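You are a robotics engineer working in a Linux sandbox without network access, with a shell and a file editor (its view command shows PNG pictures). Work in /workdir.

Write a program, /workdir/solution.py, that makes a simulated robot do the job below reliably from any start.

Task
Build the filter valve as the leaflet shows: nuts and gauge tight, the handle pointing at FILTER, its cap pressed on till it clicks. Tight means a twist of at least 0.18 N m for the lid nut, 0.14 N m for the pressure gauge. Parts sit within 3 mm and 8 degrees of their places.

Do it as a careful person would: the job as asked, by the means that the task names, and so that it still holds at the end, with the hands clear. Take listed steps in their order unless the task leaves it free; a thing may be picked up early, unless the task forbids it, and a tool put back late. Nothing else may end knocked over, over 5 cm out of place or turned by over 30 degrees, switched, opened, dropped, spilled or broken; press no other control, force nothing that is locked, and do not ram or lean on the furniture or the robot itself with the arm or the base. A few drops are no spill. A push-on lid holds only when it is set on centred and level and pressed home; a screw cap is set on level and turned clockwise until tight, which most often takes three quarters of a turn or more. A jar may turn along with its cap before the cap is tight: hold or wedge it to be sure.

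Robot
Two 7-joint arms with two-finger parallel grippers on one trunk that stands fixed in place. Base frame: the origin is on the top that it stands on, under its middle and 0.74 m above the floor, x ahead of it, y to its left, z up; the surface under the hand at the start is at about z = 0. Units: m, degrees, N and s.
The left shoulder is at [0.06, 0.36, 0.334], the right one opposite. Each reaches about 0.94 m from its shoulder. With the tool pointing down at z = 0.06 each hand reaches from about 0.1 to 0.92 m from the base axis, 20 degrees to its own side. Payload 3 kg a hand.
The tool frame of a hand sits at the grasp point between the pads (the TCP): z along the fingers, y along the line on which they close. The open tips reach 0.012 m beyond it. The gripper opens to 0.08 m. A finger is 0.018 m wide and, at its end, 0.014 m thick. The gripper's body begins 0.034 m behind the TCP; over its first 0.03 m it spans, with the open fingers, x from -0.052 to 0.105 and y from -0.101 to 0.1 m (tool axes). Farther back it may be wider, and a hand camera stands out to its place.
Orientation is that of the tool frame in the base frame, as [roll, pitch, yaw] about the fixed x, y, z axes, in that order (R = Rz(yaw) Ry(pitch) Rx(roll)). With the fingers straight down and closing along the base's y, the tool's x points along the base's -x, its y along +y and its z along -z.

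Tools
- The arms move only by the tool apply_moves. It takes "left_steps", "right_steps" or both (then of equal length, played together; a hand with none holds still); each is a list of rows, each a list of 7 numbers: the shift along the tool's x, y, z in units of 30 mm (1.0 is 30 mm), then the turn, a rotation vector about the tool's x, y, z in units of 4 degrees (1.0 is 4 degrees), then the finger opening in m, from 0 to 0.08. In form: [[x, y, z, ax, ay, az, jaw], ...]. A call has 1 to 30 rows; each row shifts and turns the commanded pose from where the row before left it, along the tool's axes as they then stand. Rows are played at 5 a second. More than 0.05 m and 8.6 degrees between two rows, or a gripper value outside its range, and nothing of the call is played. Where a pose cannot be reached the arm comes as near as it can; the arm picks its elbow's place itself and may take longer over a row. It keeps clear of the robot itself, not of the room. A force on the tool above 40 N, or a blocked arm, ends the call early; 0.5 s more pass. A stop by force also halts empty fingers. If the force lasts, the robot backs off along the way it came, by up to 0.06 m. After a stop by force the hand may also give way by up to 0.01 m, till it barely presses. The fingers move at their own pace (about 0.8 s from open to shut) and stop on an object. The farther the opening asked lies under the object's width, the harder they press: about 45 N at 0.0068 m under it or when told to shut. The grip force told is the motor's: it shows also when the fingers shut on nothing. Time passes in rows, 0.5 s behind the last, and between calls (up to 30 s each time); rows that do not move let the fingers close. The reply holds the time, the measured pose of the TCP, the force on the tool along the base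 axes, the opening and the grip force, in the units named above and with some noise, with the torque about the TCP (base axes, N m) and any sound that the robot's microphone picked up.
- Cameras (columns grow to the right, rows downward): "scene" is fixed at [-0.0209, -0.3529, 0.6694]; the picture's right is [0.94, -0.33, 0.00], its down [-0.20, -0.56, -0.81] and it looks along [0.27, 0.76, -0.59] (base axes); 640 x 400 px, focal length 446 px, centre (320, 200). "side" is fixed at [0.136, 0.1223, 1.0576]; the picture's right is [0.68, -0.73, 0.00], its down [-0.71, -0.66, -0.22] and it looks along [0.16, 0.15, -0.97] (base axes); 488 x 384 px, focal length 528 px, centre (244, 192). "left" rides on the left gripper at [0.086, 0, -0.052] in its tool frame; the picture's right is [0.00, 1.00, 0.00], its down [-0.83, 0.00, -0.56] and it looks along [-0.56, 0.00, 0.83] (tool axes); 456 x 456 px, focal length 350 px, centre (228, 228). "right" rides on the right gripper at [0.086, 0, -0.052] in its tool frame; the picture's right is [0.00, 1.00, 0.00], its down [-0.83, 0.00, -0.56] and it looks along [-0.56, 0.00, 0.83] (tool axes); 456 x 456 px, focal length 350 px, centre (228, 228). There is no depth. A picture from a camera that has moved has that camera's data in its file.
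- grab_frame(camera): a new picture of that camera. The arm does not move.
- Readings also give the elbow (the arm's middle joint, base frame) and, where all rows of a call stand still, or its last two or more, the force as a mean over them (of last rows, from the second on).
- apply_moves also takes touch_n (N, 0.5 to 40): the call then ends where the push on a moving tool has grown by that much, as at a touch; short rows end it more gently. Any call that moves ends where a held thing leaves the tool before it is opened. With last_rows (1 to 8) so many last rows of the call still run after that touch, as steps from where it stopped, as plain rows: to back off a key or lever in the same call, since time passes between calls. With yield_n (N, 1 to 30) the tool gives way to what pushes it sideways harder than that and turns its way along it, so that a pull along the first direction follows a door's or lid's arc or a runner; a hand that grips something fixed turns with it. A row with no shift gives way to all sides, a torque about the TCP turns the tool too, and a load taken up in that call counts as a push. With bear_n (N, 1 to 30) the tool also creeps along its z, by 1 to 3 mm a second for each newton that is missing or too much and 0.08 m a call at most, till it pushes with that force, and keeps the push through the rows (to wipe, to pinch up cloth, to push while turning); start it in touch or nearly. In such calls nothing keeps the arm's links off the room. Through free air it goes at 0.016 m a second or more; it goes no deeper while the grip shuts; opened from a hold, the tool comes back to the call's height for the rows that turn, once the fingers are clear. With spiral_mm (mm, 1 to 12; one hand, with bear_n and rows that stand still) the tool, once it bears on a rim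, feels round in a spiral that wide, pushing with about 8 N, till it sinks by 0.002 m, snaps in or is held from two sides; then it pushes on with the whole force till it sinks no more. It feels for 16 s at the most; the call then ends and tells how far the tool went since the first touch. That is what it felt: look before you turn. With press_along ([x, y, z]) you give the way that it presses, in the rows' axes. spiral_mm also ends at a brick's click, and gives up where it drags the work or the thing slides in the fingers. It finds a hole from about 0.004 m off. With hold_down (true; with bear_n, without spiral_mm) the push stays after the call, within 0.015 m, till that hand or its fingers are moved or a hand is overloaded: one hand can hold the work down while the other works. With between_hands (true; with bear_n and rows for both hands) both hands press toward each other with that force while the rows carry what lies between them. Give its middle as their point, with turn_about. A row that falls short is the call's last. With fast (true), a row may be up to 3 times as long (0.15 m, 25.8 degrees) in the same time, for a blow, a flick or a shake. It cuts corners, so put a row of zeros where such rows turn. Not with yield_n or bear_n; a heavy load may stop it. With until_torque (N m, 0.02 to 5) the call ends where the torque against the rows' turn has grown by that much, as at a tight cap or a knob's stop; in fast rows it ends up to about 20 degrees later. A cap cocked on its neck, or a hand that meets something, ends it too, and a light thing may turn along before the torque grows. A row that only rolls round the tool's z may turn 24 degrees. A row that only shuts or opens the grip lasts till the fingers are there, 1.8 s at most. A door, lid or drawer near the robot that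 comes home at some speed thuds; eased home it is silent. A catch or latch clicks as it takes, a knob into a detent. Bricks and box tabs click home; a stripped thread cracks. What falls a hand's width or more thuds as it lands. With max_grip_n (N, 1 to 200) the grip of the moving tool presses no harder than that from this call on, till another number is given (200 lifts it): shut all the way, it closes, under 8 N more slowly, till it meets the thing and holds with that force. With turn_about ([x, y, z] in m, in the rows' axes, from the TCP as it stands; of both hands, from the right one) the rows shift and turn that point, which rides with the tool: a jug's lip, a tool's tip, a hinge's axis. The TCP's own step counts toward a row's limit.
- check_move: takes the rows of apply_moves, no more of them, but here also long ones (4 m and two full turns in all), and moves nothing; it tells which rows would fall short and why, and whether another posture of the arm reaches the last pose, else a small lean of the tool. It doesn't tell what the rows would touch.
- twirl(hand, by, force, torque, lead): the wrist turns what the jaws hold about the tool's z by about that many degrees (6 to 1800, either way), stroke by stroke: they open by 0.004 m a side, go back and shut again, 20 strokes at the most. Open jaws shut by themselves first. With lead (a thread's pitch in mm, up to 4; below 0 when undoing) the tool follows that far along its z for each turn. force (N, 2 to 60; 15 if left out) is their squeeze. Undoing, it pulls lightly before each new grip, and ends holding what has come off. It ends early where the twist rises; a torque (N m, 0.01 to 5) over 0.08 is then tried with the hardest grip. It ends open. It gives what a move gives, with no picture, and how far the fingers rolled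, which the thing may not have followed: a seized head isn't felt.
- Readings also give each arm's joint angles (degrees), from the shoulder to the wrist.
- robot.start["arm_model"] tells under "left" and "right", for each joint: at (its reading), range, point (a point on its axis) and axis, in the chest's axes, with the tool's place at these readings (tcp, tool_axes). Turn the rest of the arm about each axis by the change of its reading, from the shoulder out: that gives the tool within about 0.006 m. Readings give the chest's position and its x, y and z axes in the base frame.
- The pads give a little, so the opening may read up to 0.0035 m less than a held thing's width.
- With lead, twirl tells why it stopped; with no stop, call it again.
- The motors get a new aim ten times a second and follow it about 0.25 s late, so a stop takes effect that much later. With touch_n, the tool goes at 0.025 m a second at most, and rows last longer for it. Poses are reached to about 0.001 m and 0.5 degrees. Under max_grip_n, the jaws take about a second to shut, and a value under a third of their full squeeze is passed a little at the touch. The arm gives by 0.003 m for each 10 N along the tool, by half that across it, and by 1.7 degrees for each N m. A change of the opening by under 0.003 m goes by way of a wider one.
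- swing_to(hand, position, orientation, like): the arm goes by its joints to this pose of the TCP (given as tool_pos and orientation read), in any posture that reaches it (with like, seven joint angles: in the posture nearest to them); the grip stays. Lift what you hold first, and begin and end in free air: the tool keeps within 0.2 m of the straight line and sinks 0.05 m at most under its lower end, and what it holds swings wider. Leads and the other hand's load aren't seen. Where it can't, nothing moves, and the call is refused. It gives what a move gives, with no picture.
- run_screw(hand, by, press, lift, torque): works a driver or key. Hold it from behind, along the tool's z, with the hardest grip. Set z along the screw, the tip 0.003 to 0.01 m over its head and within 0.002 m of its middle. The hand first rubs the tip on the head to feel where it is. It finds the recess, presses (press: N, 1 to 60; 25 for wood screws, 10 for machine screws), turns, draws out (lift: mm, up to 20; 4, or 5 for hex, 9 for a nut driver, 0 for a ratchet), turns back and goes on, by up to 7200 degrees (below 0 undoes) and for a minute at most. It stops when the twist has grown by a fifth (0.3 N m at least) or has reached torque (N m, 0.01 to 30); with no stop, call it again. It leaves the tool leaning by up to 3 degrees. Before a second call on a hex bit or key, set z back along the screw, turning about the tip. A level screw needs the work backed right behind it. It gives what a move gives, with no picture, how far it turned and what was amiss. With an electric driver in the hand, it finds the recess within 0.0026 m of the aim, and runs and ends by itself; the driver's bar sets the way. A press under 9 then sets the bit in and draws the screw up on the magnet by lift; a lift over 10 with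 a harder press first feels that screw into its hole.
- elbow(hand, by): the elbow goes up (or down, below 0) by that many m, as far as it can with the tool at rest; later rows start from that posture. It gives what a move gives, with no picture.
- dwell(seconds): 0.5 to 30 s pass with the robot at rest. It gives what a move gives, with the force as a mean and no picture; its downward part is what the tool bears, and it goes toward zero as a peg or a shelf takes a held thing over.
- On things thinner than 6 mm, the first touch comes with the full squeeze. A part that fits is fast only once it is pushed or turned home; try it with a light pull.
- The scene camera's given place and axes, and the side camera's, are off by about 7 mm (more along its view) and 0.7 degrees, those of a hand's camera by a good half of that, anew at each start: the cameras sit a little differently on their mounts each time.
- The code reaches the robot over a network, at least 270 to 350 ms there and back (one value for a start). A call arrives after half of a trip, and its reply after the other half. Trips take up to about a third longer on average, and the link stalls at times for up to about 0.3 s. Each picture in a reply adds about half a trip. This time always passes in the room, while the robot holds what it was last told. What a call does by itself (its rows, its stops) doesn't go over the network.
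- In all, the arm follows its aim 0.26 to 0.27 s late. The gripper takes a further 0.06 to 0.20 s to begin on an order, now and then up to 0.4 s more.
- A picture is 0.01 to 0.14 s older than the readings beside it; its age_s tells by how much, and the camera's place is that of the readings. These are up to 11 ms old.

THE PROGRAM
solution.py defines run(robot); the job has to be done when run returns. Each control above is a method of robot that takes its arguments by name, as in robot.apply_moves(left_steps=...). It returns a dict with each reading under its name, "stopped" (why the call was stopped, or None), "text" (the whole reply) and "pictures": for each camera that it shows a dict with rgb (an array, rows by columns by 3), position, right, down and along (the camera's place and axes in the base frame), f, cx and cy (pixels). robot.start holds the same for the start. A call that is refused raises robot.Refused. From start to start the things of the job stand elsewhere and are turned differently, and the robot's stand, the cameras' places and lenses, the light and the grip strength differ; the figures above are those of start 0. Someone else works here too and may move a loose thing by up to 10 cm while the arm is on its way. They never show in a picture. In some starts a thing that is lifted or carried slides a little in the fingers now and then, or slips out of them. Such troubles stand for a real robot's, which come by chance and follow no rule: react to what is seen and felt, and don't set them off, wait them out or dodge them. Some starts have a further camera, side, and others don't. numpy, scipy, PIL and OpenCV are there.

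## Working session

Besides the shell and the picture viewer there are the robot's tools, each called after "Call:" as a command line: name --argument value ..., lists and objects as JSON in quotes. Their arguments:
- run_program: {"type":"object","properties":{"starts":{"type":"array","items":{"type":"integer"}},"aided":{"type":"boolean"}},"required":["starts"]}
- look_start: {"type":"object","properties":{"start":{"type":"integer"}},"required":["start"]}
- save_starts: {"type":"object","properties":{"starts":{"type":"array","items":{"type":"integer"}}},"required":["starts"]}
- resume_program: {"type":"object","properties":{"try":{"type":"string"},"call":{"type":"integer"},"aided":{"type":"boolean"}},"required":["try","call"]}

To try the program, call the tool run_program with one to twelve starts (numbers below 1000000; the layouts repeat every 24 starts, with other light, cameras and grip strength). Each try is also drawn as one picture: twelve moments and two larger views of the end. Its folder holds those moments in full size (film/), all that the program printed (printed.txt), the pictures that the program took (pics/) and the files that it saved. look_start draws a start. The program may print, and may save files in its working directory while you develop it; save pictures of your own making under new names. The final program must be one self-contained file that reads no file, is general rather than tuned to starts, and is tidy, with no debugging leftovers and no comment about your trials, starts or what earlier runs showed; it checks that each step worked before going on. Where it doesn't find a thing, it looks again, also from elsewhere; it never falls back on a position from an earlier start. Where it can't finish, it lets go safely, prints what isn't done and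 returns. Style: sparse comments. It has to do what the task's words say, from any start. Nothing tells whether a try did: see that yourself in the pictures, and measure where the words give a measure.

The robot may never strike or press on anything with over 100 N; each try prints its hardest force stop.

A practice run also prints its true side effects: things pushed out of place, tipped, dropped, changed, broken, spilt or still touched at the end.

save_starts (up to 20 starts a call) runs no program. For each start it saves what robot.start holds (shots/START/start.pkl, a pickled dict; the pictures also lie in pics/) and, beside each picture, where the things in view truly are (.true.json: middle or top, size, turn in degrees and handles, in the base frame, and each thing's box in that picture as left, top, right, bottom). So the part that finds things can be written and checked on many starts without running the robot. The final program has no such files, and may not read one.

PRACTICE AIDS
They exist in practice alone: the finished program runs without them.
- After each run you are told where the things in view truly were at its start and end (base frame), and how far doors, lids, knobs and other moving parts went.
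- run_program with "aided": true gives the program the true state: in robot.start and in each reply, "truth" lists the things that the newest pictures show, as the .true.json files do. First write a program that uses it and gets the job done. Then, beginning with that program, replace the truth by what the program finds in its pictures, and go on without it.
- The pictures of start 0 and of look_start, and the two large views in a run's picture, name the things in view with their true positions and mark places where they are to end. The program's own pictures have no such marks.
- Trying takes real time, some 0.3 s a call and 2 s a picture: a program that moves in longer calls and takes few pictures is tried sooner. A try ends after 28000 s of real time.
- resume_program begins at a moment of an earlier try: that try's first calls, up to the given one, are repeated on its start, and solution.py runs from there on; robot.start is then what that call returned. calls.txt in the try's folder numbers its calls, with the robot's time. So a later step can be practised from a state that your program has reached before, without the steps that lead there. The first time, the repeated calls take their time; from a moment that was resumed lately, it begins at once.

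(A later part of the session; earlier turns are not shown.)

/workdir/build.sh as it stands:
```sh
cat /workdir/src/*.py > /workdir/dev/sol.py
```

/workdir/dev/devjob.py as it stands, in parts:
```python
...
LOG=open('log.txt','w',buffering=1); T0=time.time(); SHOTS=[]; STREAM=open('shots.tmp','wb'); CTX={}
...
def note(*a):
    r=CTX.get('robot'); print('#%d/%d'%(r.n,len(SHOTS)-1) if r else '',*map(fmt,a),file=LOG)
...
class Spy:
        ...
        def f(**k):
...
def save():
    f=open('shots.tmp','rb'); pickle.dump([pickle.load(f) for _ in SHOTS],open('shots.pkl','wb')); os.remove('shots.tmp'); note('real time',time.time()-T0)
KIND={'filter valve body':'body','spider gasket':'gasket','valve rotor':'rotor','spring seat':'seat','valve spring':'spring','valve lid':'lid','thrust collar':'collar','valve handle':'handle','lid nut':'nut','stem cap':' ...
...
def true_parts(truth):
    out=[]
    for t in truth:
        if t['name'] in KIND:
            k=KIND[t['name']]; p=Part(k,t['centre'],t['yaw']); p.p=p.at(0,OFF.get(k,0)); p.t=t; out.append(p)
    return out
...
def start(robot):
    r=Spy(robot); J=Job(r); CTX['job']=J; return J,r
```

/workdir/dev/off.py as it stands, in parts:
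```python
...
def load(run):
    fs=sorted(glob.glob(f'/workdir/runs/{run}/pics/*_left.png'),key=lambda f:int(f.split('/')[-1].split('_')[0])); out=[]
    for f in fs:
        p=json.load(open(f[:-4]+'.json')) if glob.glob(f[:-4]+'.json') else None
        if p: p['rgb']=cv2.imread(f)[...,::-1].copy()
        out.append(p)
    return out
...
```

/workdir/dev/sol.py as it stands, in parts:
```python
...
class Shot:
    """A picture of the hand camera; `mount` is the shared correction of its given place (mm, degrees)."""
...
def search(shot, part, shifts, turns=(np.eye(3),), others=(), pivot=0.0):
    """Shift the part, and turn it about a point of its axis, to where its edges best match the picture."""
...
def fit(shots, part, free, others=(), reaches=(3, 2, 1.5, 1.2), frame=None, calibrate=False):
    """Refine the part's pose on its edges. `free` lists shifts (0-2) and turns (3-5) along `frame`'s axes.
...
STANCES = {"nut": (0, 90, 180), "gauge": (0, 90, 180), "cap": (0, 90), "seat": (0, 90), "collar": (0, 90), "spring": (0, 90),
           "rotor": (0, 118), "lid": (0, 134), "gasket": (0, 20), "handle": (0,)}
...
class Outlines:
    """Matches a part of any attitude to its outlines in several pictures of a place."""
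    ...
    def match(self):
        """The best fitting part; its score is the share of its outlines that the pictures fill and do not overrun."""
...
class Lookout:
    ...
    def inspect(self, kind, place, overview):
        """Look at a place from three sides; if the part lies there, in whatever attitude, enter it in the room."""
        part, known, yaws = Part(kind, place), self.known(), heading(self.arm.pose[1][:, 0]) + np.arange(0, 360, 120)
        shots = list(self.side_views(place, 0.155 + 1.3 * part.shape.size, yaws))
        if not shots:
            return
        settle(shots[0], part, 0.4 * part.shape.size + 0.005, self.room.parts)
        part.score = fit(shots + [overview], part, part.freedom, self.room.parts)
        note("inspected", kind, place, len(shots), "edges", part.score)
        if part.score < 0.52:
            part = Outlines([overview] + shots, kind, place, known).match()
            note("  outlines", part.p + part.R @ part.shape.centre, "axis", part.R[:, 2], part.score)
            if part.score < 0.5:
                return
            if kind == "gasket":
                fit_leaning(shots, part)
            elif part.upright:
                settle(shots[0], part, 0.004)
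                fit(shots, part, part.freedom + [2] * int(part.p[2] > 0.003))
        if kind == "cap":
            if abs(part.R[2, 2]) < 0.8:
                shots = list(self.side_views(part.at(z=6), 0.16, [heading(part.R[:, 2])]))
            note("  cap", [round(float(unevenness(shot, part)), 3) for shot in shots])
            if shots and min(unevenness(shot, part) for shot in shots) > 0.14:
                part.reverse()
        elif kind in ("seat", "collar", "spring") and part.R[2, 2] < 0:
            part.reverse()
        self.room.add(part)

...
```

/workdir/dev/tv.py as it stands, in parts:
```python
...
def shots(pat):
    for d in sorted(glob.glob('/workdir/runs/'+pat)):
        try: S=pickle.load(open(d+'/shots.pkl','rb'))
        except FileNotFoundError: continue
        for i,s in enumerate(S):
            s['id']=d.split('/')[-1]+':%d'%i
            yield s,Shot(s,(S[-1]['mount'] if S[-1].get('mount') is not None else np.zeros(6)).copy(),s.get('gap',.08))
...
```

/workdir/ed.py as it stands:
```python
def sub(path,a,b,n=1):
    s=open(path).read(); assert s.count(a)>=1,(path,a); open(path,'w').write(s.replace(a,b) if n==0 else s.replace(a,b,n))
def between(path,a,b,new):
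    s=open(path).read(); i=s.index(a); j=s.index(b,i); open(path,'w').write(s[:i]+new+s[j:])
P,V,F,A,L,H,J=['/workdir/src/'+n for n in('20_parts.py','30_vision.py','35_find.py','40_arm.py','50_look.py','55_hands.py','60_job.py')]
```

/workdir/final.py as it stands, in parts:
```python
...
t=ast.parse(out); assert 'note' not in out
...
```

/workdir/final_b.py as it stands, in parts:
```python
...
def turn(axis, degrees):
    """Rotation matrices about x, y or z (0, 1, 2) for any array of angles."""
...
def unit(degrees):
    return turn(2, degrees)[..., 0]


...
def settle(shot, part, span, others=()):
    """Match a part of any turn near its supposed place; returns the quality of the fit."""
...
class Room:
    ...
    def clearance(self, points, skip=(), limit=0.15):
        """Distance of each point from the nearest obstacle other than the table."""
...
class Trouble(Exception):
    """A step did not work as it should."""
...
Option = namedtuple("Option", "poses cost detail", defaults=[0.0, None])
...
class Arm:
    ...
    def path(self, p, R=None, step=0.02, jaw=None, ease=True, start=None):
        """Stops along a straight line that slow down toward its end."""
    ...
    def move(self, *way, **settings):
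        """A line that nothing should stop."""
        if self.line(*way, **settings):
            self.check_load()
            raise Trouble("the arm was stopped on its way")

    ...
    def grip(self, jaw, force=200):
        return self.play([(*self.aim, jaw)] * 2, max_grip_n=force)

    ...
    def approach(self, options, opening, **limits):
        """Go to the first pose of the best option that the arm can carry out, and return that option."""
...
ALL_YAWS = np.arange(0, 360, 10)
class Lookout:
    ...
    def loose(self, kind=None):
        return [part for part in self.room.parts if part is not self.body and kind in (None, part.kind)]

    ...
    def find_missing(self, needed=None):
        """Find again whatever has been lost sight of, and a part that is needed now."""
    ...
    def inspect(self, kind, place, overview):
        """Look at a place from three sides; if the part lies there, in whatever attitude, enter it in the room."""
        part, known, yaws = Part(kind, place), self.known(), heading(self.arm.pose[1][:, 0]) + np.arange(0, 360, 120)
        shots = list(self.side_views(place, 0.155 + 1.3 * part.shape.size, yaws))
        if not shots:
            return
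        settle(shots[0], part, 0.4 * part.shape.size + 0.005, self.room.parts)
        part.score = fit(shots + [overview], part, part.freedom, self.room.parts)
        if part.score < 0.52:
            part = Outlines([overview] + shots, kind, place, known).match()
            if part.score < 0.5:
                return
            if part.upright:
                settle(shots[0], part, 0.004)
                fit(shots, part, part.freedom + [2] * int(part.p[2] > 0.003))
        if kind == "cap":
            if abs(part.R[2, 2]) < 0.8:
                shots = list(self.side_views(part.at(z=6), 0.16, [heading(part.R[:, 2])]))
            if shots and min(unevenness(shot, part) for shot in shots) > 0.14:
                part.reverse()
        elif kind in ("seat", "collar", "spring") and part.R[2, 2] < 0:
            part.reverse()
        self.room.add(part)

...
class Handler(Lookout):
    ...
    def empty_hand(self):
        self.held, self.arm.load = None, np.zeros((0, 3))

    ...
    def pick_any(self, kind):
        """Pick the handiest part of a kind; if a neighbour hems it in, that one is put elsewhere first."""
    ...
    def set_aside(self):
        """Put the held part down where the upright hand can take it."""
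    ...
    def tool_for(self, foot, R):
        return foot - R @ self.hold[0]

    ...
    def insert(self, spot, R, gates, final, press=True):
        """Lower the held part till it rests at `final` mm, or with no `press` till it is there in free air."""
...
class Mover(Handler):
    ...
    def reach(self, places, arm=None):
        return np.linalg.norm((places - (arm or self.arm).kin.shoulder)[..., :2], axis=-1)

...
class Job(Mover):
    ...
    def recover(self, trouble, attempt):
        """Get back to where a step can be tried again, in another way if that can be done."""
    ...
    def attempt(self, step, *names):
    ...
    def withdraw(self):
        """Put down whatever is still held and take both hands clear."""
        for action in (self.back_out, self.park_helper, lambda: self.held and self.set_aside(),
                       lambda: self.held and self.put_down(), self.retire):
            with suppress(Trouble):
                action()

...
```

```bash
cd /workdir; cat > e.py <<'E'
from ed import *
sub(L,'''            elif part.upright:
                settle(shots[0], part, 0.004)
''','''            if part.upright:
                part.R = turn(2, part.yaw)
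                settle(shots[0], part, 0.004)
''')
E
python e.py; sh build.sh; python final.py; cp solution.py final_c.py; diff final_b.py final_c.py
cat > dev/leantest.py <<'E'
from devjob import *
import traceback
def truth(r,*kinds):
    note('TRUTH',*['%s %s tilt %s;'%(KIND.get(t['name']),t['centre'],t['tilt']) for t in r.truth if KIND.get(t['name']) in kinds])
def leans(robot,plan):
    J,r=start(robot); A=J.arm
    try:
        J.attempt(J.begin)
        for kind,under,overlap in plan:
            note('=====',kind,'on',under,A.state['clock'],time.time()-T0)
            if time.time()-T0>900: break
            try:
                J.attempt(J.take,kind); part=J.held; opts=[]
                rad={'gasket':.053,'lid':.06,'handle':.05}[kind]
                for sup in J.loose(under):
                    if not sup.upright: continue
                    for a in ALL_YAWS[::2]:
                        spot=sup.p+(rad+sup.shape.solids[0,2]-overlap)*unit(a)
                        room=J.room.clearance(spot+rad*unit(ALL_YAWS)+[0,0,.004],[sup]).min()
                        if room<.004 or not .3<J.reach(spot)<.7: continue
                        h=sup.shape.solids[0,4]+.004
                        for y in ([a+90] if kind=='handle' else ALL_YAWS[::3]):
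                            R=turn(2,y)@J.hold[1].T; p=J.tool_for(spot+[0,0,h],R)
                            opts.append(Option([(p+[0,0,.05],R),(p+[0,0,.012],R)],-40*min(room,.04),spot))
                o=A.approach(opts,.05); A.move(o.poses[1][0]-[0,0,.012]); A.grip(.08); J.empty_hand(); A.move(*o.poses[0])
                J.last_seen[kind]=[o.detail]
                def back():
                    for k in range(5):
                        if J.held: J.set_aside()
                        J.find_missing(kind); truth(r,kind); g=J.loose(kind)[0]; note('FOUND',g.p,g.R[:,2],g.score)
                        J.pick_any(kind)
                        if J.looks: return
                    raise Trouble('never upright')
                J.attempt(back); note('RESULT ok',kind,under)
            except Trouble as e:
                note('TROUBLE-TEST',kind,str(e))
                with suppress(Trouble): J.recover(e,1)
            except Exception: print(traceback.format_exc(),file=LOG)
    except Exception: print(traceback.format_exc(),file=LOG)
    finally:
        try: J.withdraw()
        finally: save()
PLANS=[[('gasket','collar',.02),('gasket','gauge',.02),('handle','seat',.02)],[('gasket','nut',.02),('gasket','lid',.02),('lid','nut',.02)],[('handle','nut',.02),('lid','seat',.02),('gasket','handle',.02)]]
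E
cat > solution.py <<'E'
import sys; sys.path.insert(0,'/workdir/dev')
from leantest import *
def run(robot):
    import hashlib
    leans(robot,PLANS[KEY(robot)])
E
ls shots | head -40 | tr '\n' ' '; python - <<'E'
import pickle,glob
for s in (0,1,2,4,5,6,8):
    try:
        d=pickle.load(open(f'/workdir/shots/{s}/start.pkl','rb')); print(s,d['left_tool_pos'])
    except Exception as e: print(s,e)
E
```

```text
2206 lines; longest 125 ; over 125: 0
640c640
< # The tilts at which a part can come to rest; rings and the spring are the same either way up.
---
> # The tilts at which a part can come to rest or lean; rings and the spring are the same either way up.
642c642
<            "rotor": (0, 118), "lid": (0, 134), "gasket": (0, 166), "handle": (0,)}
---
>            "rotor": (0, 118), "lid": (0, 134), "gasket": (0, 20), "handle": (0,)}
743a744,754
> def fit_leaning(shots, gasket):
>     """Match the gasket's edges in any attitude, with each turn of its spokes in turn."""
>     p, R, fits = gasket.p, gasket.R, []
>     for spin in turn(2, range(0, 72, 9)):
>         gasket.p, gasket.R = p, R @ spin
>         for _ in range(2):
>             quality = fit(shots, gasket, range(6), reaches=(14, 10, 8, 5, 3, 2, 1.5, 1.2))
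>         fits.append((quality, gasket.p, gasket.R))
>     _, gasket.p, gasket.R = max(fits, key=itemgetter(0))
> 
> 
1291a1303,1304
>             if kind == "gasket":
>                 fit_leaning(shots, part)
1292a1306
>                 part.R = turn(2, part.yaw)
1385a1400,1402
>     if part.kind == "gasket":
>         over_foot = ((p + finger_points(opening) @ R.T - part.p) @ part.R[:, 2]).min()
>         p += max(grasp.lowest / 1000 - over_foot, 0) * part.R[:, 2]
1410c1427,1428
<                 if abs(y) > 0.4:
---
>                 # The fingers get at a leaning gasket's short hub only along its axis.
>                 if abs(y) > 0.4 or (part.kind == "gasket" and not part.upright and z > -0.98):
0 1 10 11 12 13 14 15 16 17 18 19 2 20 21 22 23 3 4 5 6 7 8 9 0 [0.4578, 0.484, 0.3674]
1 [0.0691, 0.7797, 0.3418]
2 [0.4948, 0.4542, 0.3353]
4 [0.0686, 0.7798, 0.2969]
5 [0.1928, 0.7584, 0.3485]
6 [0.4386, 0.4507, 0.3675]
8 [0.0691, 0.7796, 0.2623]
```

```bash
cd /workdir; cat > solution.py <<'E'
import sys; sys.path.insert(0,'/workdir/dev')
from leantest import *
def run(robot):
    x=robot.start['left_tool_pos'][0]
    leans(robot,PLANS[0 if x<.1 else 1 if x<.3 else 2])
E
```

```text
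(no output)
```

Call:
run_program --starts '[1,5,2]' --aided true

```text
start 1: the program ran to its end; ended at 484 s after 263 calls; force stops 0; side effects: none; picture: runs/036_start1/film.png
truly, at the start (base frame, m): filter valve body middle [0.308, 0.571, 0.041], turned -89.0 degrees; spider gasket middle [0.208, 0.39, 0.009], turned -70.0 degrees; valve rotor middle [0.151, 0.222, 0.05], turned 158.0 degrees; spring seat middle [0.253, 0.714, 0.004], turned -30.0 degrees; spring seat middle [0.065, 0.475, 0.004], turned 63.0 degrees; valve spring middle [0.32, 0.262, 0.01], turned -100.0 degrees; valve lid middle [0.346, 0.15, 0.028], turned -93.0 degrees; thrust collar middle [0.106, 0.596, 0.004], turned -129.0 degrees; valve handle middle [0.459, 0.357, 0.009], turned 1.0 degrees; lid nut middle [0.469, 0.499, 0.008], turned -29.0 degrees; lid nut middle [0.307, 0.393, 0.008], turned -96.0 degrees; lid nut middle [0.385, 0.391, 0.008], turned 165.0 degrees; lid nut middle [0.451, 0.449, 0.008], turned -82.0 degrees; stem cap middle [0.238, 0.776, 0.006], turned 81.0 degrees; pressure gauge middle [0.426, 0.771, 0.015], turned -137.0 degrees; carton of backwash hose middle [0.605, -0.05, 0.04], turned -92.0 degrees
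truly, at the end (base frame, m): filter valve body middle [0.353, 0.597, 0.041], turned -64.0 degrees; spider gasket middle [0.328, 0.888, 0.009], turned 40.0 degrees; valve rotor middle [0.151, 0.222, 0.05], turned 158.0 degrees; spring seat middle [0.253, 0.714, 0.004], turned -30.0 degrees; spring seat middle [0.065, 0.475, 0.004], turned 63.0 degrees; valve spring middle [0.32, 0.262, 0.01], turned -100.0 degrees; valve lid middle [0.346, 0.15, 0.028], turned -93.0 degrees; thrust collar middle [0.106, 0.596, 0.004], turned -129.0 degrees; valve handle middle [0.21, -0.035, 0.009], turned 60.0 degrees; lid nut middle [0.469, 0.499, 0.008], turned -29.0 degrees; lid nut middle [0.307, 0.393, 0.008], turned -96.0 degrees; lid nut middle [0.385, 0.391, 0.008], turned 165.0 degrees; lid nut middle [0.451, 0.449, 0.008], turned -82.0 degrees; stem cap middle [0.238, 0.776, 0.006], turned 81.0 degrees; pressure gauge middle [0.426, 0.771, 0.015], turned -136.0 degrees; filter valve leaflet middle [0.611, 0.375, 0.133], turned -91.0 degrees

start 5: the program ran to its end; ended at 490 s after 273 calls; force stops 0; side effects: none; picture: runs/036_start5/film.png
truly, at the start (base frame, m): filter valve body middle [0.367, 0.596, 0.041], turned -89.0 degrees; spider gasket middle [0.282, 0.383, 0.009], turned -91.0 degrees; valve rotor middle [0.243, 0.145, 0.05], turned 169.0 degrees; spring seat middle [0.115, 0.697, 0.004], turned -6.0 degrees; spring seat middle [0.148, 0.587, 0.004], turned 87.0 degrees; valve spring middle [0.187, 0.359, 0.01], turned -69.0 degrees; valve lid middle [0.453, 0.216, 0.028], turned -90.0 degrees; thrust collar middle [0.203, 0.28, 0.004], turned -63.0 degrees; valve handle middle [0.491, 0.41, 0.009], turned -170.0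 degrees; lid nut middle [0.416, 0.467, 0.008], turned -94.0 degrees; lid nut middle [0.329, 0.297, 0.008], turned 16.0 degrees; lid nut middle [0.376, 0.416, 0.008], turned -126.0 degrees; lid nut middle [0.404, 0.36, 0.008], turned -111.0 degrees; stem cap middle [0.229, 0.584, 0.006], turned -90.0 degrees; pressure gauge middle [0.525, 0.656, 0.015], turned 7.0 degrees; carton of backwash hose middle [0.655, -0.05, 0.04], turned -92.0 degrees
truly, at the end (base frame, m): filter valve body middle [0.367, 0.596, 0.041], turned -89.0 degrees; spider gasket middle [0.424, 0.023, 0.009], turned 132.0 degrees; valve rotor middle [0.243, 0.145, 0.05], turned 169.0 degrees; spring seat middle [0.115, 0.697, 0.004], turned -6.0 degrees; spring seat middle [0.148, 0.587, 0.004], turned 87.0 degrees; valve spring middle [0.187, 0.359, 0.01], turned -69.0 degrees; valve lid middle [0.236, -0.049, 0.028], turned -100.0 degrees; thrust collar middle [0.203, 0.28, 0.004], turned -63.0 degrees; valve handle middle [0.491, 0.41, 0.009], turned -170.0 degrees; lid nut middle [0.416, 0.467, 0.008], turned -94.0 degrees; lid nut middle [0.329, 0.297, 0.008], turned 16.0 degrees; lid nut middle [0.376, 0.415, 0.008], turned -126.0 degrees; lid nut middle [0.404, 0.358, 0.008], turned -111.0 degrees; stem cap middle [0.229, 0.584, 0.006], turned -90.0 degrees; pressure gauge middle [0.525, 0.656, 0.015], turned 7.0 degrees; filter valve leaflet middle [0.645, 0.386, 0.133], turned -87.0 degrees
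Trying again, because the fingers did not close on the gasket as they should.
Trying again, because a part slipped out of the fingers.

start 2: the program ran to its end; ended at 651 s after 358 calls; force stops 0; side effects: none; picture: runs/036_start2/film.png
truly, at the start (base frame, m): filter valve body middle [0.356, 0.275, 0.041], turned -87.0 degrees; spider gasket middle [0.275, 0.095, 0.009], turned -70.0 degrees; valve rotor middle [0.246, -0.128, 0.05], turned -40.0 degrees; spring seat middle [0.523, 0.288, 0.004], turned -11.0 degrees; spring seat middle [0.313, 0.444, 0.004], turned -168.0 degrees; valve spring middle [0.063, 0.123, 0.01], turned -32.0 degrees; valve lid middle [0.431, -0.203, 0.028], turned -7.0 degrees; thrust collar middle [0.141, 0.134, 0.004], turned -83.0 degrees; valve handle middle [0.517, 0.152, 0.009], turned -172.0 degrees; lid nut middle [0.377, 0.129, 0.008], turned 109.0 degrees; lid nut middle [0.485, 0.032, 0.008], turned -89.0 degrees; lid nut middle [0.391, 0.074, 0.008], turned -77.0 degrees; lid nut middle [0.479, -0.034, 0.008], turned 83.0 degrees; stem cap middle [0.169, 0.307, 0.006], turned -151.0 degrees; pressure gauge middle [0.404, 0.495, 0.015], turned 173.0 degrees; carton of filter cartridges middle [0.655, 0.51, 0.06], turned -87.0 degrees
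truly, at the end (base frame, m): filter valve body middle [0.388, 0.224, 0.041], turned -37.0 degrees; spider gasket middle [0.448, 0.672, 0.009], turned 40.0 degrees; valve rotor middle [0.246, -0.128, 0.05], turned -40.0 degrees; spring seat middle [0.502, 0.277, 0.004], turned 4.0 degrees; spring seat middle [0.313, 0.444, 0.004], turned -168.0 degrees; valve spring middle [0.063, 0.123, 0.01], turned -32.0 degrees; valve lid middle [0.486, 0.366, 0.028], turned 163.0 degrees; thrust collar middle [0.141, 0.134, 0.004], turned -83.0 degrees; valve handle middle [0.304, 0.675, 0.009], turned 0.0 degrees; lid nut middle [0.377, 0.129, 0.008], turned 109.0 degrees; lid nut middle [0.485, 0.032, 0.008], turned -89.0 degrees; lid nut middle [0.391, 0.074, 0.008], turned -77.0 degrees; lid nut middle [0.479, -0.034, 0.008], turned 83.0 degrees; stem cap middle [0.169, 0.307, 0.006], turned -151.0 degrees; pressure gauge middle [0.404, 0.495, 0.015], turned 173.0 degrees; carton of filter cartridges middle [0.657, 0.535, 0.06], turned -92.0 degrees
Trying again, because the lid cannot be reached.
Trying again, because the lid cannot be reached.
Trying again, because the lid cannot be reached.
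Trying again, because the lid cannot be reached.
Trying again, because there is no way to move the body.
Trying again, because there is no way to move the body.
Trying again, because there is no way to move the body.
Trying again, because there is no way to move the body.
Trying again, because there is no way to move the body.
Trying again, because there is no way to move the body.
Trying again, because there is no way to move the body.
```

```bash
cd /workdir; cp solution.py dev/lean_main.py; cp final_c.py solution.py; head -3 solution.py; for s in 1 5 2; do echo "######## $s"; grep -E "=====|TRUTH|FOUND|RESULT|TROUBLE|Traceback|Error|inspect|real time" runs/036_start$s/log.txt | cut -c1-190; done
```

```text
"""Builds the filter valve as its leaflet shows, with the left hand and its camera."""

from collections import namedtuple
######## 1
#47/12 ===== gasket on collar 78.3 67.5
#76/15 TROUBLE-TEST gasket no way for the arm to get there
#102/17 ===== gasket on gauge 179.3 162.1
#133/23 inspected gasket [0.389 0.801 0.0085] 3 edges 0.168
#133/23 TRUTH gasket [0.386, 0.804, 0.027] tilt 21;
#133/23 FOUND [0.388 0.801 0.019] [-0.275 0.23 0.934] 0.989
#157/27 inspected gasket [0.327 0.888 0.0085] 3 edges 0.966
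#157/27 TRUTH gasket [0.328, 0.888, 0.009] tilt 0;
#157/27 FOUND [0.328 0.888 0] [0 0 1.0] 0.966
#166/29 RESULT ok gasket gauge
#166/29 ===== handle on seat 298.0 292.8
#201/34 inspected handle [0.424 0.328 0.009] 3 edges 0.949
#233/40 inspected handle [0.246 0.755 0.009] 3 edges 0.266
#233/40 TRUTH handle [0.252, 0.729, 0.019] tilt 3;
#233/40 FOUND [0.244 0.756 0.00946] [0 0 1] 0.9
#242/42 RESULT ok handle seat
#263/42 real time 502.8
######## 5
#47/11 ===== gasket on nut 77.5 67.3
#57/12 TROUBLE take gasket the fingers did not close on the gasket as they should
#76/16 inspected gasket [0.249 0.47 0.0085] 3 edges 0.967
#105/22 inspected gasket [0.399 0.377 0.0085] 3 edges 0.177
#105/22 TRUTH gasket [0.399, 0.376, 0.025] tilt 0;
#105/22 FOUND [0.4 0.376 0.0159] [0 0 1] 0.984
#114/24 RESULT ok gasket nut
#114/24 ===== gasket on lid 206.1 170.1
#133/28 inspected gasket [0.433 0.125 0.0085] 3 edges 0.264
#133/28 TRUTH gasket [0.433, 0.122, 0.017] tilt 9;
#133/28 FOUND [0.433 0.124 0.00883] [0.00749 -0.165 0.986] 0.992
#158/32 inspected gasket [0.426 0.0243 0.0085] 3 edges 0.945
#158/32 TRUTH gasket [0.424, 0.024, 0.009] tilt 0;
#158/32 FOUND [0.425 0.0242 0] [0 0 1.0] 0.945
#167/34 RESULT ok gasket lid
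#167/34 ===== lid on nut 299.9 267.5
#205/40 inspected lid [0.358 0.253 0.028] 3 edges 0.176
#205/40 TRUTH lid [0.36, 0.252, 0.036] tilt 9;
#205/40 FOUND [0.355 0.255 0.00911] [0.0521 -0.122 0.991] 0.934
#231/44 inspected lid [0.231 -0.0483 0.028] 3 edges 0.785
#231/44 TRUTH lid [0.235, -0.05, 0.028] tilt 0;
#231/44 FOUND [0.232 -0.0488 0] [0 0 1] 0.785
#240/46 TROUBLE back a part slipped out of the fingers
#254/50 inspected lid [0.231 -0.0501 0.028] 3 edges 0.751
#254/50 TRUTH lid [0.234, -0.052, 0.028] tilt 0;
#254/50 FOUND [0.231 -0.0507 0] [0 0 1.0] 0.751
#263/52 RESULT ok lid nut
#273/52 real time 461.1
######## 2
#49/11 ===== handle on nut 80.5 67.9
#71/16 inspected handle [0.478 0.173 0.009] 3 edges 0.968
#121/23 inspected handle [0.439 -0.072 0.009] 3 edges 0.403
#121/23 TRUTH handle [0.461, -0.054, 0.022] tilt 13;
#121/23 FOUND [0.439 -0.0679 0.0101] [-0.0337 -0.259 0.965] 0.92
#151/27 inspected handle [0.304 0.624 0.009] 3 edges 0.944
#151/27 TRUTH handle [0.322, 0.645, 0.009] tilt 0;
#151/27 FOUND [0.304 0.624 0] [0 0 1.0] 0.944
#160/29 RESULT ok handle nut
#160/29 ===== lid on seat 300.8 294.9
#196/35 inspected lid [0.476 0.341 0.028] 3 edges 0.179
#196/35 TRUTH lid [0.496, 0.35, 0.048] tilt 24;
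#196/35 FOUND [0.491 0.363 0.0565] [0.198 -0.691 -0.695] 0.666
#196/35 TROUBLE back the lid cannot be reached
#214/37 TRUTH lid [0.496, 0.355, 0.029] tilt 1;
#214/37 FOUND [0.491 0.363 0.0565] [0.198 -0.691 -0.695] 0.666
#214/37 TROUBLE back the lid cannot be reached
#233/39 TRUTH lid [0.496, 0.355, 0.029] tilt 1;
#233/39 FOUND [0.491 0.363 0.0565] [0.198 -0.691 -0.695] 0.666
#233/39 TROUBLE back the lid cannot be reached
#251/41 TRUTH lid [0.486, 0.366, 0.028] tilt 0;
#251/41 FOUND [0.491 0.363 0.0565] [0.198 -0.691 -0.695] 0.666
#251/41 TROUBLE back the lid cannot be reached
#254/41 TROUBLE back there is no way to move the body
#257/41 TROUBLE back there is no way to move the body
#260/41 TROUBLE back there is no way to move the body
#263/41 TROUBLE back there is no way to move the body
#266/41 TROUBLE back there is no way to move the body
#269/41 TROUBLE back there is no way to move the body
#271/41 TROUBLE back there is no way to move the body
#273/41 TROUBLE back there is no way to move the body
#273/41 TROUBLE-TEST lid there is no way to move the body
#275/41 ===== gasket on handle 503.7 506.7
#313/47 inspected gasket [0.345 0.664 0.0085] 3 edges 0.282
#313/47 TRUTH gasket [0.347, 0.665, 0.02] tilt 13;
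#313/47 FOUND [0.345 0.665 0.0121] [0.223 0.0247 0.975] 0.988
#339/51 inspected gasket [0.448 0.672 0.0085] 3 edges 0.947
#339/51 TRUTH gasket [0.448, 0.672, 0.009] tilt 0;
#339/51 FOUND [0.448 0.673 0] [0 0 1] 0.947
#348/53 RESULT ok gasket handle
#358/53 real time 657.6
```

```bash
cd /workdir; sed -n '/===== lid on seat/,$p' runs/036_start2/log.txt | cut -c1-170 | head -120; python - <<'E'
import pickle
S=pickle.load(open('/workdir/runs/036_start2/shots.pkl','rb'))
for i,s in enumerate(S):
    for t in s['truth'] or []:
        if 'carton' in t['name']: print(i,s['tag'],t['centre'],t['yaw'])
E
```

```text
#160/29 ===== lid on seat 300.8 294.9
#164/29 put down handle [303.6 648.3 0.0999] 1
#173/30 located lid [0.431 -0.207 0] -7.4 0.805 moved [0.0454 0.126] -0.0433
#176/30 gripped lid True 50.5 [29.1] [-0.3 0.1 0.3] tilt 0
#177/31 hold lid [0.0198 -0.171 55.0] seen -0.114 [0 -0 0.1] 0.585
#196/35 inspected lid [0.476 0.341 0.028] 3 edges 0.179
#196/35   outlines [0.497 0.341 0.0396] axis [0.198 -0.691 -0.695] 0.666
#196/35 TRUTH lid [0.496, 0.35, 0.048] tilt 24;
#196/35 FOUND [0.491 0.363 0.0565] [0.198 -0.691 -0.695] 0.666
#196/35 TROUBLE back the lid cannot be reached
#203/36 body [-0.646 0.298] 0.112 0.726
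#206/36 gripped the body 7.1 goal [0.456 0.168 0.026] -87.2
#210/36 put down body [456.1 167.8 4.3] 1
#214/37 body [0.237 -1.5] 0.451 0.746
#214/37 TRUTH lid [0.496, 0.355, 0.029] tilt 1;
#214/37 FOUND [0.491 0.363 0.0565] [0.198 -0.691 -0.695] 0.666
#214/37 TROUBLE back the lid cannot be reached
#222/38 body [-0.237 0.109] 0.146 0.603
#225/38 gripped the body 7.0 goal [0.424 0.2 0.008] -61.9
#229/38 put down body [423.7 199.6 2.4] 1
#233/39 body [0.664 -0.873] 0.17 0.627
#233/39 TRUTH lid [0.496, 0.355, 0.029] tilt 1;
#233/39 FOUND [0.491 0.363 0.0565] [0.198 -0.691 -0.695] 0.666
#233/39 TROUBLE back the lid cannot be reached
#240/40 body [-0.0489 -0.149] 0.0226 0.641
#243/40 gripped the body 7.0 goal [0.392 0.232 0.008] -36.6
#247/40 put down body [392.0 232.5 2.3] 1
#251/41 body [1.3 -0.752] -0.123 0.66
#251/41 TRUTH lid [0.486, 0.366, 0.028] tilt 0;
#251/41 FOUND [0.491 0.363 0.0565] [0.198 -0.691 -0.695] 0.666
#251/41 TROUBLE back the lid cannot be reached
#254/41 TROUBLE back there is no way to move the body
#257/41 TROUBLE back there is no way to move the body
#260/41 TROUBLE back there is no way to move the body
#263/41 TROUBLE back there is no way to move the body
#266/41 TROUBLE back there is no way to move the body
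#269/41 TROUBLE back there is no way to move the body
#271/41 TROUBLE back there is no way to move the body
#273/41 TROUBLE back there is no way to move the body
#273/41 TROUBLE-TEST lid there is no way to move the body
#275/41 ===== gasket on handle 503.7 506.7
#280/42 located gasket [0.275 0.0947 0] 1.9 0.958 moved [-0.179 0.466] -0.0203
#283/42 gripped gasket True 21.5 [28.1] [1.1 0.3 -0.7] tilt 0
#284/43 hold gasket [0.24 0.0401 18.5] seen 0.186 [-0 -0 -0.5] 0.674
#313/47 inspected gasket [0.345 0.664 0.0085] 3 edges 0.282
#313/47   outlines [0.347 0.664 0.0203] axis [0.224 0.0198 0.974] 0.988
#313/47 TRUTH gasket [0.347, 0.665, 0.02] tilt 13;
#313/47 FOUND [0.345 0.665 0.0121] [0.223 0.0247 0.975] 0.988
#319/47 gripped gasket False 22.0 [28.8] [-0.6 0.3 1.2] tilt 10.0
#325/47 put down gasket [447.8 672.5 0.0884] 1
#339/51 inspected gasket [0.448 0.672 0.0085] 3 edges 0.947
#339/51 TRUTH gasket [0.448, 0.672, 0.009] tilt 0;
#339/51 FOUND [0.448 0.673 0] [0 0 1] 0.947
#343/52 located gasket [0.448 0.673 0] 40.0 0.931 moved [-0.0875 0.00711] -0.00297
#346/52 gripped gasket True 21.7 [29.2] [-0.6 -0.6 -0.1] tilt 0
#347/53 hold gasket [0.169 -0.0401 18.7] seen -0.191 [-0 -0 -0.2] 0.48
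#348/53 RESULT ok gasket handle
#354/53 put down gasket [447.8 672.1 -0.199] 1
#358/53 real time 657.6
1 12 view [0.655, 0.51, 0.06] -87.0
2 15 view [0.655, 0.51, 0.06] -87.0
10 44 view [0.655, 0.51, 0.06] -87.0
18 93 aim_at [0.655, 0.51, 0.06] -87.0
19 97 pick [0.655, 0.51, 0.06] -87.0
24 142 view [0.655, 0.51, 0.06] -87.0
25 145 view [0.655, 0.51, 0.06] -87.0
26 148 view [0.655, 0.51, 0.06] -87.0
27 151 view [0.655, 0.51, 0.06] -87.0
28 155 aim_at [0.655, 0.51, 0.06] -87.0
29 159 pick [0.655, 0.51, 0.06] -87.0
30 173 aim_at [0.655, -0.35, 0.04] -92.0
31 177 pick [0.655, -0.35, 0.04] -92.0
32 187 view [0.657, 0.535, 0.06] -92.0
34 193 view [0.657, 0.535, 0.06] -92.0
35 196 view [0.657, 0.535, 0.06] -92.0
45 304 view [0.657, 0.535, 0.06] -92.0
46 308 view [0.657, 0.535, 0.06] -92.0
47 313 view [0.657, 0.535, 0.06] -92.0
48 330 view [0.657, 0.535, 0.06] -92.0
49 333 view [0.657, 0.535, 0.06] -92.0
50 336 view [0.657, 0.535, 0.06] -92.0
51 339 view [0.657, 0.535, 0.06] -92.0
52 343 aim_at [0.657, 0.535, 0.06] -92.0
53 347 pick [0.657, 0.535, 0.06] -92.0
```

```bash
cd /workdir; python - <<'E'
import pickle,cv2,numpy as np
S=pickle.load(open('/workdir/runs/036_start2/shots.pkl','rb'))
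ims=[np.array(S[i]['rgb'])[...,::-1] for i in range(32,38)]
cv2.imwrite('/tmp/m.png',np.vstack([np.hstack(ims[:3]),np.hstack(ims[3:])]))
E
```

```text
(no output)
```

View /tmp/m.png

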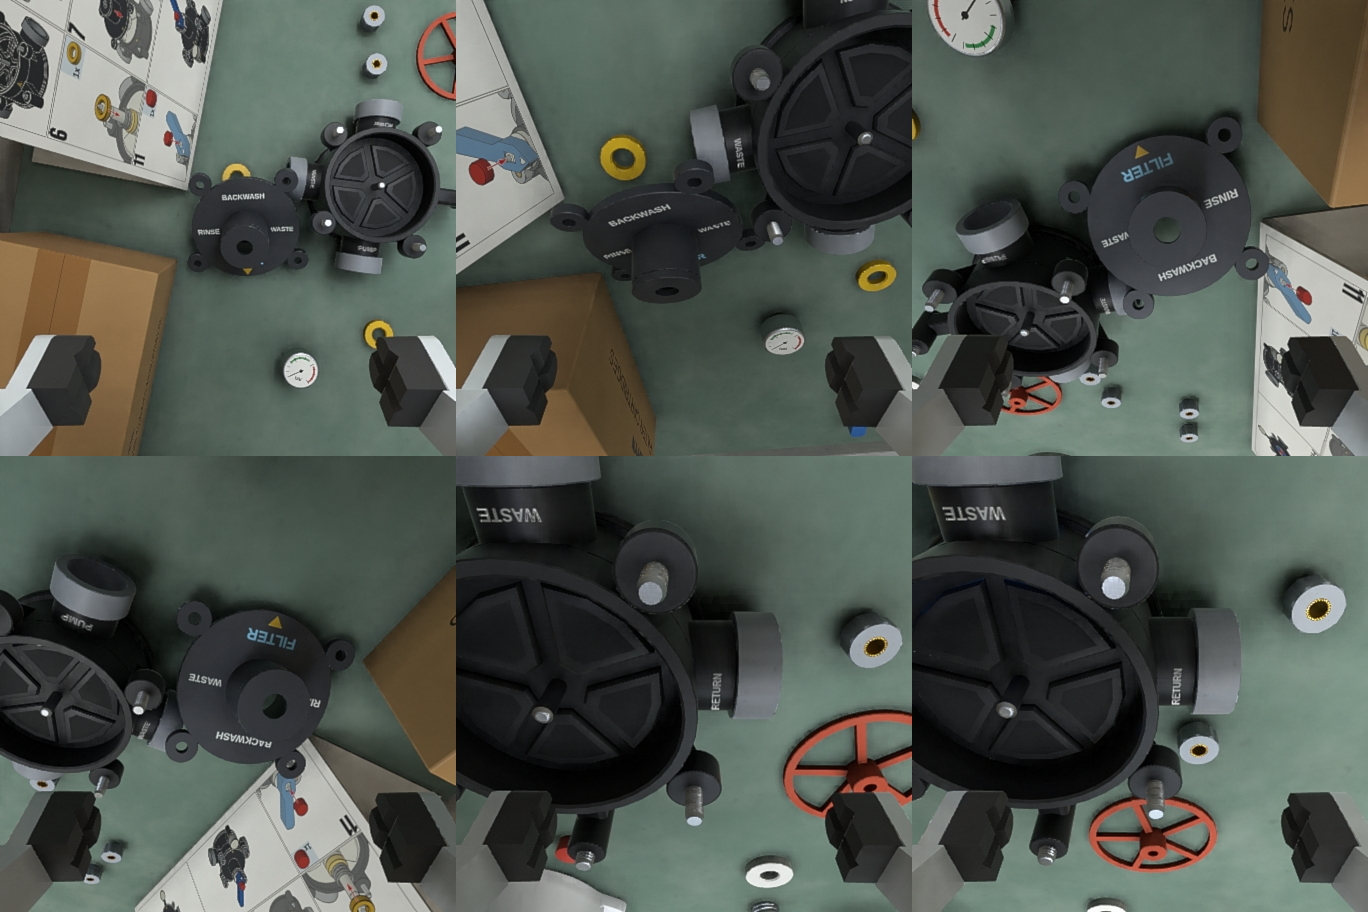

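```bash
cd /workdir; awk '$1>=177 && $1<=187' runs/036_start2/spy.txt | python -c "
import sys,re
for l in sys.stdin:
    g=lambda k:(re.search(\"'%s': (\[[^\]]*\]|[^,]*)\"%k,l) or [0,''])[1]
    print(l[:70].split('{')[0], l.split('{')[1][:50], g('left_tool_pos'),g('left_orientation'),g('left_ft_force'),g('left_finger_gap'),g('stopped'))
"; sed -n '/^class Room/,/^def descent/p' final_c.py | head -120
```

```text
177 grab_frame 1.2s  'camera': 'left'}      None}

178 apply_moves 3.6s  'left_steps': 10}  [0.4303, -0.2066, 0.1149] [179.8, 0.1, -15.1] [1.2, 0.1, -1.1] 0.0505 None
179 swing_to 6.6s  'hand': 'left'}  [0.3631, -0.0599, 0.2963] [-175.3, 17.0, 95.6] [-0.3, 0.2, -0.9] 0.0505 None
180 swing_to 2.3s  'hand': 'left'}  [0.5128, 0.3444, 0.117] [179.7, -0.1, 172.1] [0.8, -1.8, -2.5] 0.0505 None
181 check_move 0.5s  'left_steps': 1}      None
182 apply_moves 2.3s  'left_steps': 6}  [0.5153, 0.3436, 0.0753] [179.9, 0.7, 173.1] [0.5, -2.6, 17.9] 0.0503 None
183 apply_moves 2.3s  'left_steps': 2, 'max_grip_n': 200}  [0.5156, 0.3436, 0.0752] [179.9, 0.8, 173.2] [0.1, -0.3, -0.6] 0.0801 None
184 apply_moves 1.5s  'left_steps': 6}  [0.5121, 0.3438, 0.1174] [179.7, 0.1, 172.7] [0.1, -0.1, -0.3] 0.0801 None
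185 swing_to 1.7s  'hand': 'left'}  [0.5058, 0.3849, 0.3383] [179.9, -33.9, -79.8] [0.0, 0.9, 0.0] 0.0801 None
186 apply_moves 1.0s  'left_steps': 1}  [0.5059, 0.3848, 0.338] [-180.0, -33.9, -79.9] [0.0, -0.3, -0.5] 0.0801 None
187 grab_frame 0.8s  'camera': 'left'}      None}

class Room:
    """What the arm has to keep clear of: the parts, a height map of all else on the table, and the wall behind."""

    CELL = 0.008
    LOW, HIGH = np.array([-0.2, -0.6, 0.0]), np.array([0.88, 1.1, 0.4])
    # The trunk, which leans back, and the stands of the arms, as upright cylinders.
    ROBOT = np.array([(x, 0, 0.04, -1, 0.11) for x in (-0.05, 0, 0.035)]
                     + [(-0.03 * k, 0, 0.025, -1, 0.16 + 0.15 * k) for k in range(7)]
                     + [(x, y, r, -1, top) for y in (-0.36, 0.36)
                        for x, r, top in ((0.072, 0.091, 0.093), (0.072, 0.075, 0.3), (-0.03, 0.075, 0.1))])

    def __init__(self):
        self.parts, self.wall = [], 0.65
        ticks = [np.arange(a, b, self.CELL) for a, b in zip(self.LOW, self.HIGH)]
        self.grid = np.stack(np.meshgrid(*ticks[:2], [0.0], indexing="ij"), -1)[:, :, 0]
        self.levels = ticks[2]
        self.set_heights(np.where(self.grid[..., 0] > 0.5, 0.27, 0.12))

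    def set_heights(self, heights):
        self.heights = heights
        solid = (heights[..., None] > 0) & (self.levels <= heights[..., None])
        self.field = ((ndimage.distance_transform_edt(~solid) - ndimage.distance_transform_edt(solid))
                      * self.CELL - self.CELL / 2).astype(np.float32)

    def add(self, part):
        """Enter a part that has been found, and may have been taken for an obstacle before."""
        self.parts.append(part)
        under = np.linalg.norm((self.grid - part.p)[..., :2], axis=2) < part.shape.radius + 0.016
        if part.upright and 0 < self.heights[under].max(initial=0) < 0.07:
            self.set_heights(self.heights * ~under)

    def find_wall(self):
        """The leaflet leans on the wall, so that is where the heights top out."""
        tops = self.grid[(self.heights > 0.26).argmax(0), 0, 0]
        if (tops > 0.55).any():
            self.wall = np.median(tops[tops > 0.55]) + 0.015

    def clearance(self, points, skip=(), limit=0.15):
        """Distance of each point from the nearest obstacle other than the table."""
        flat = points.reshape(-1, 3).astype(np.float32)
        gap = ndimage.map_coordinates(self.field, (flat - self.LOW).T / self.CELL, order=1, mode="nearest")
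        gap = np.minimum(gap + np.maximum(flat[:, 2] - self.HIGH[2], 0), distance(flat, self.ROBOT, limit))
        gap = np.minimum(gap, self.wall - flat[:, 0])
        low, high = flat.min(0) - limit - 0.16, flat.max(0) + limit + 0.16
        for part in self.parts:
            if part not in skip and (low < part.p).all() and (part.p < high).all():
                local = (flat - part.p.astype(np.float32)) @ part.R.astype(np.float32)
                gap = np.minimum(gap, distance(local, part.shape.solids, limit))
        return gap.reshape(points.shape[:-1])


class Trouble(Exception):
    """A step did not work as it should."""


class OutOfReach(Trouble):
    pass


class Missing(Trouble):
    pass


class BodyMoved(Trouble):
    pass


class Misplaced(Trouble):
    """A loose part is not where or how it was thought to lie."""

    def __init__(self, part, message):
        super().__init__(message)
        self.part = part


# The arm swings to the first of the poses and goes through the others by rows.
Option = namedtuple("Option", "poses cost detail", defaults=[0.0, None])


class Journey:
    """Finds postures to swing through on the way to a goal, clear of the room and with the hand about upright."""

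    def __init__(self, arm, goal, need):
        self.arm, self.kin, self.need = arm, arm.kin, need
        self.ends = np.array([arm.q, goal])
        self.places, (self.own, self.room) = arm.kin.tool(self.ends)[0], arm.gaps(self.ends)

    def margins(self, q):
        """How much more clearance than needed the postures have; near the ends of the way less is needed."""
        own, room = self.arm.gaps(q)
        away = np.linalg.norm(self.kin.tool(q)[0][..., None, :] - self.places, axis=-1)
        need = (np.minimum(self.room - 0.004, 0.8 * self.room) + 0.25 * away).min(-1).clip(max=self.need)
        return np.stack([own - min(0.015, self.own.min() - 0.003), room - need], -1)

    def clear(self, a, b):
        q = np.linspace(a, b, int(abs(b - a).max() / 3) + 3)
        return self.margins(q).min() > 0 and self.kin.tool(q)[1][:, 2, 2].max() < -0.6

    def length(self, a, b):
        return max(abs(b - a)[:6].max(), 0.4 * abs(b - a)[6], 200 * np.linalg.norm(np.subtract(*self.kin.tool([a, b])[0])))

    def branch(self, tree, toward, count):
        """A new leaf: straight above the root at first, later a random one that tends up and to the other end."""
        if count < 3:
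            p, R = self.kin.tool(tree[0][0])
            return tree[0] + [self.kin.follow(tree[0], p + [0, 0, 0.06 * (count + 1)], R)[0][0]]
        dice = self.arm.dice
        stem = tree[dice.integers(len(tree))]
        leaves = stem[-1] + dice.normal(size=(max(4, 400 // count), 7)) * dice.uniform(6, 30)
        p, R = self.kin.tool(leaves)
        merit = (np.minimum(p[:, 2], 0.26) - 0.4 * R[:, 2, 2] - np.linalg.norm(leaves - toward, axis=1) / 1000
                 - (self.kin.slack(leaves).min(1) < 4))
        return stem + [leaves[merit.argmax()]]

    def explore(self):
        if self.clear(*self.ends):
            return list(self.ends)
        trees = [[[end]] for end in self.ends]
        for count in range(500):
            side = count % 2<string>:4: SyntaxWarning: invalid escape sequence '\['
```

```bash
cd /workdir/dev; cat > l2.py <<'E'
import pickle,time,sol
from sol import *
from devjob import true_parts
np.set_printoptions(precision=2,suppress=True,linewidth=160)
def case(run,i):
    S=pickle.load(open(f'/workdir/runs/{run}/shots.pkl','rb'))
    sh=[Shot(s,S[i]['mount'],s['gap']) for s in S[i-3:i+1]]
    T=[p for s in S[i-3:i+1] for p in true_parts(s['truth'])]
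    lid=[p for p in T if p.kind=='lid'][-1]; known=list({(p.kind,round(p.p[0],2),round(p.p[1],2)):p for p in T if p.kind!='lid'}.values())
    return sh,lid,known
for run,i,place in (('036_start2',35,[.476,.341,.028]),('036_start5',40,[.358,.253,.028])):
    sh,lid,known=case(run,i); print(run,lid.t['centre'],lid.t['tilt'],lid.t['yaw'])
    for st in ((0,134),(0,20,134)):
        sol.STANCES['lid']=st; t=time.time()
        g=Outlines(sh,'lid',np.array(place),known).match(); print(st,g.middle*1000,g.R[:,2],'%.2f %.1fs'%(g.score,time.time()-t))
    p,R,fits=g.p,g.R,[]; t=time.time()
    for spin in turn(2,range(0,360,20)):
        g.p,g.R=p,R@spin
        for _ in range(2): q=fit(sh[1:],g,range(6),reaches=(14,10,8,5,3,2,1.5,1.2))
        fits.append((q,g.p,g.R))
    q,g.p,g.R=max(fits,key=itemgetter(0)); print('  edges',g.middle*1000,g.R[:,2],'tilt %.1f yaw %.0f q %.2f %.1fs'%(np.degrees(np.arccos(g.R[2,2])),g.yaw,q,time.time()-t),np.array([f[0] for f in fits]))
E
python l2.py
```

```text
036_start2 [0.496, 0.35, 0.048] 24 -168.0
(0, 134) [497.14 341.27  39.62] [ 0.19 -0.69 -0.69] 0.67 1.6s
(0, 20, 134) [494.45 348.43  48.28] [-0.09  0.33  0.94] 0.83 1.6s
  edges [496.02 350.09  48.27] [-0.01  0.41  0.91] tilt 24.2 yaw -168 q 0.77 2.8s [0.77 0.44 0.42 0.43 0.48 0.44 0.5  0.43 0.59 0.46 0.61 0.41 0.43 0.45 0.61 0.44 0.4  0.44]
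036_start5 [0.36, 0.252, 0.036] 9 -60.0
(0, 134) [359.9  253.95  36.96] [ 0.07 -0.09  0.99] 0.93 1.5s
(0, 20, 134) [359.9  253.95  36.96] [ 0.07 -0.09  0.99] 0.93 1.6s
  edges [360.27 252.26  36.17] [ 0.08 -0.14  0.99] tilt 9.3 yaw -60 q 0.75 2.7s [0.75 0.4  0.37 0.39 0.47 0.4  0.47 0.38 0.56 0.39 0.57 0.39 0.46 0.41 0.57 0.39 0.37 0.4 ]
```

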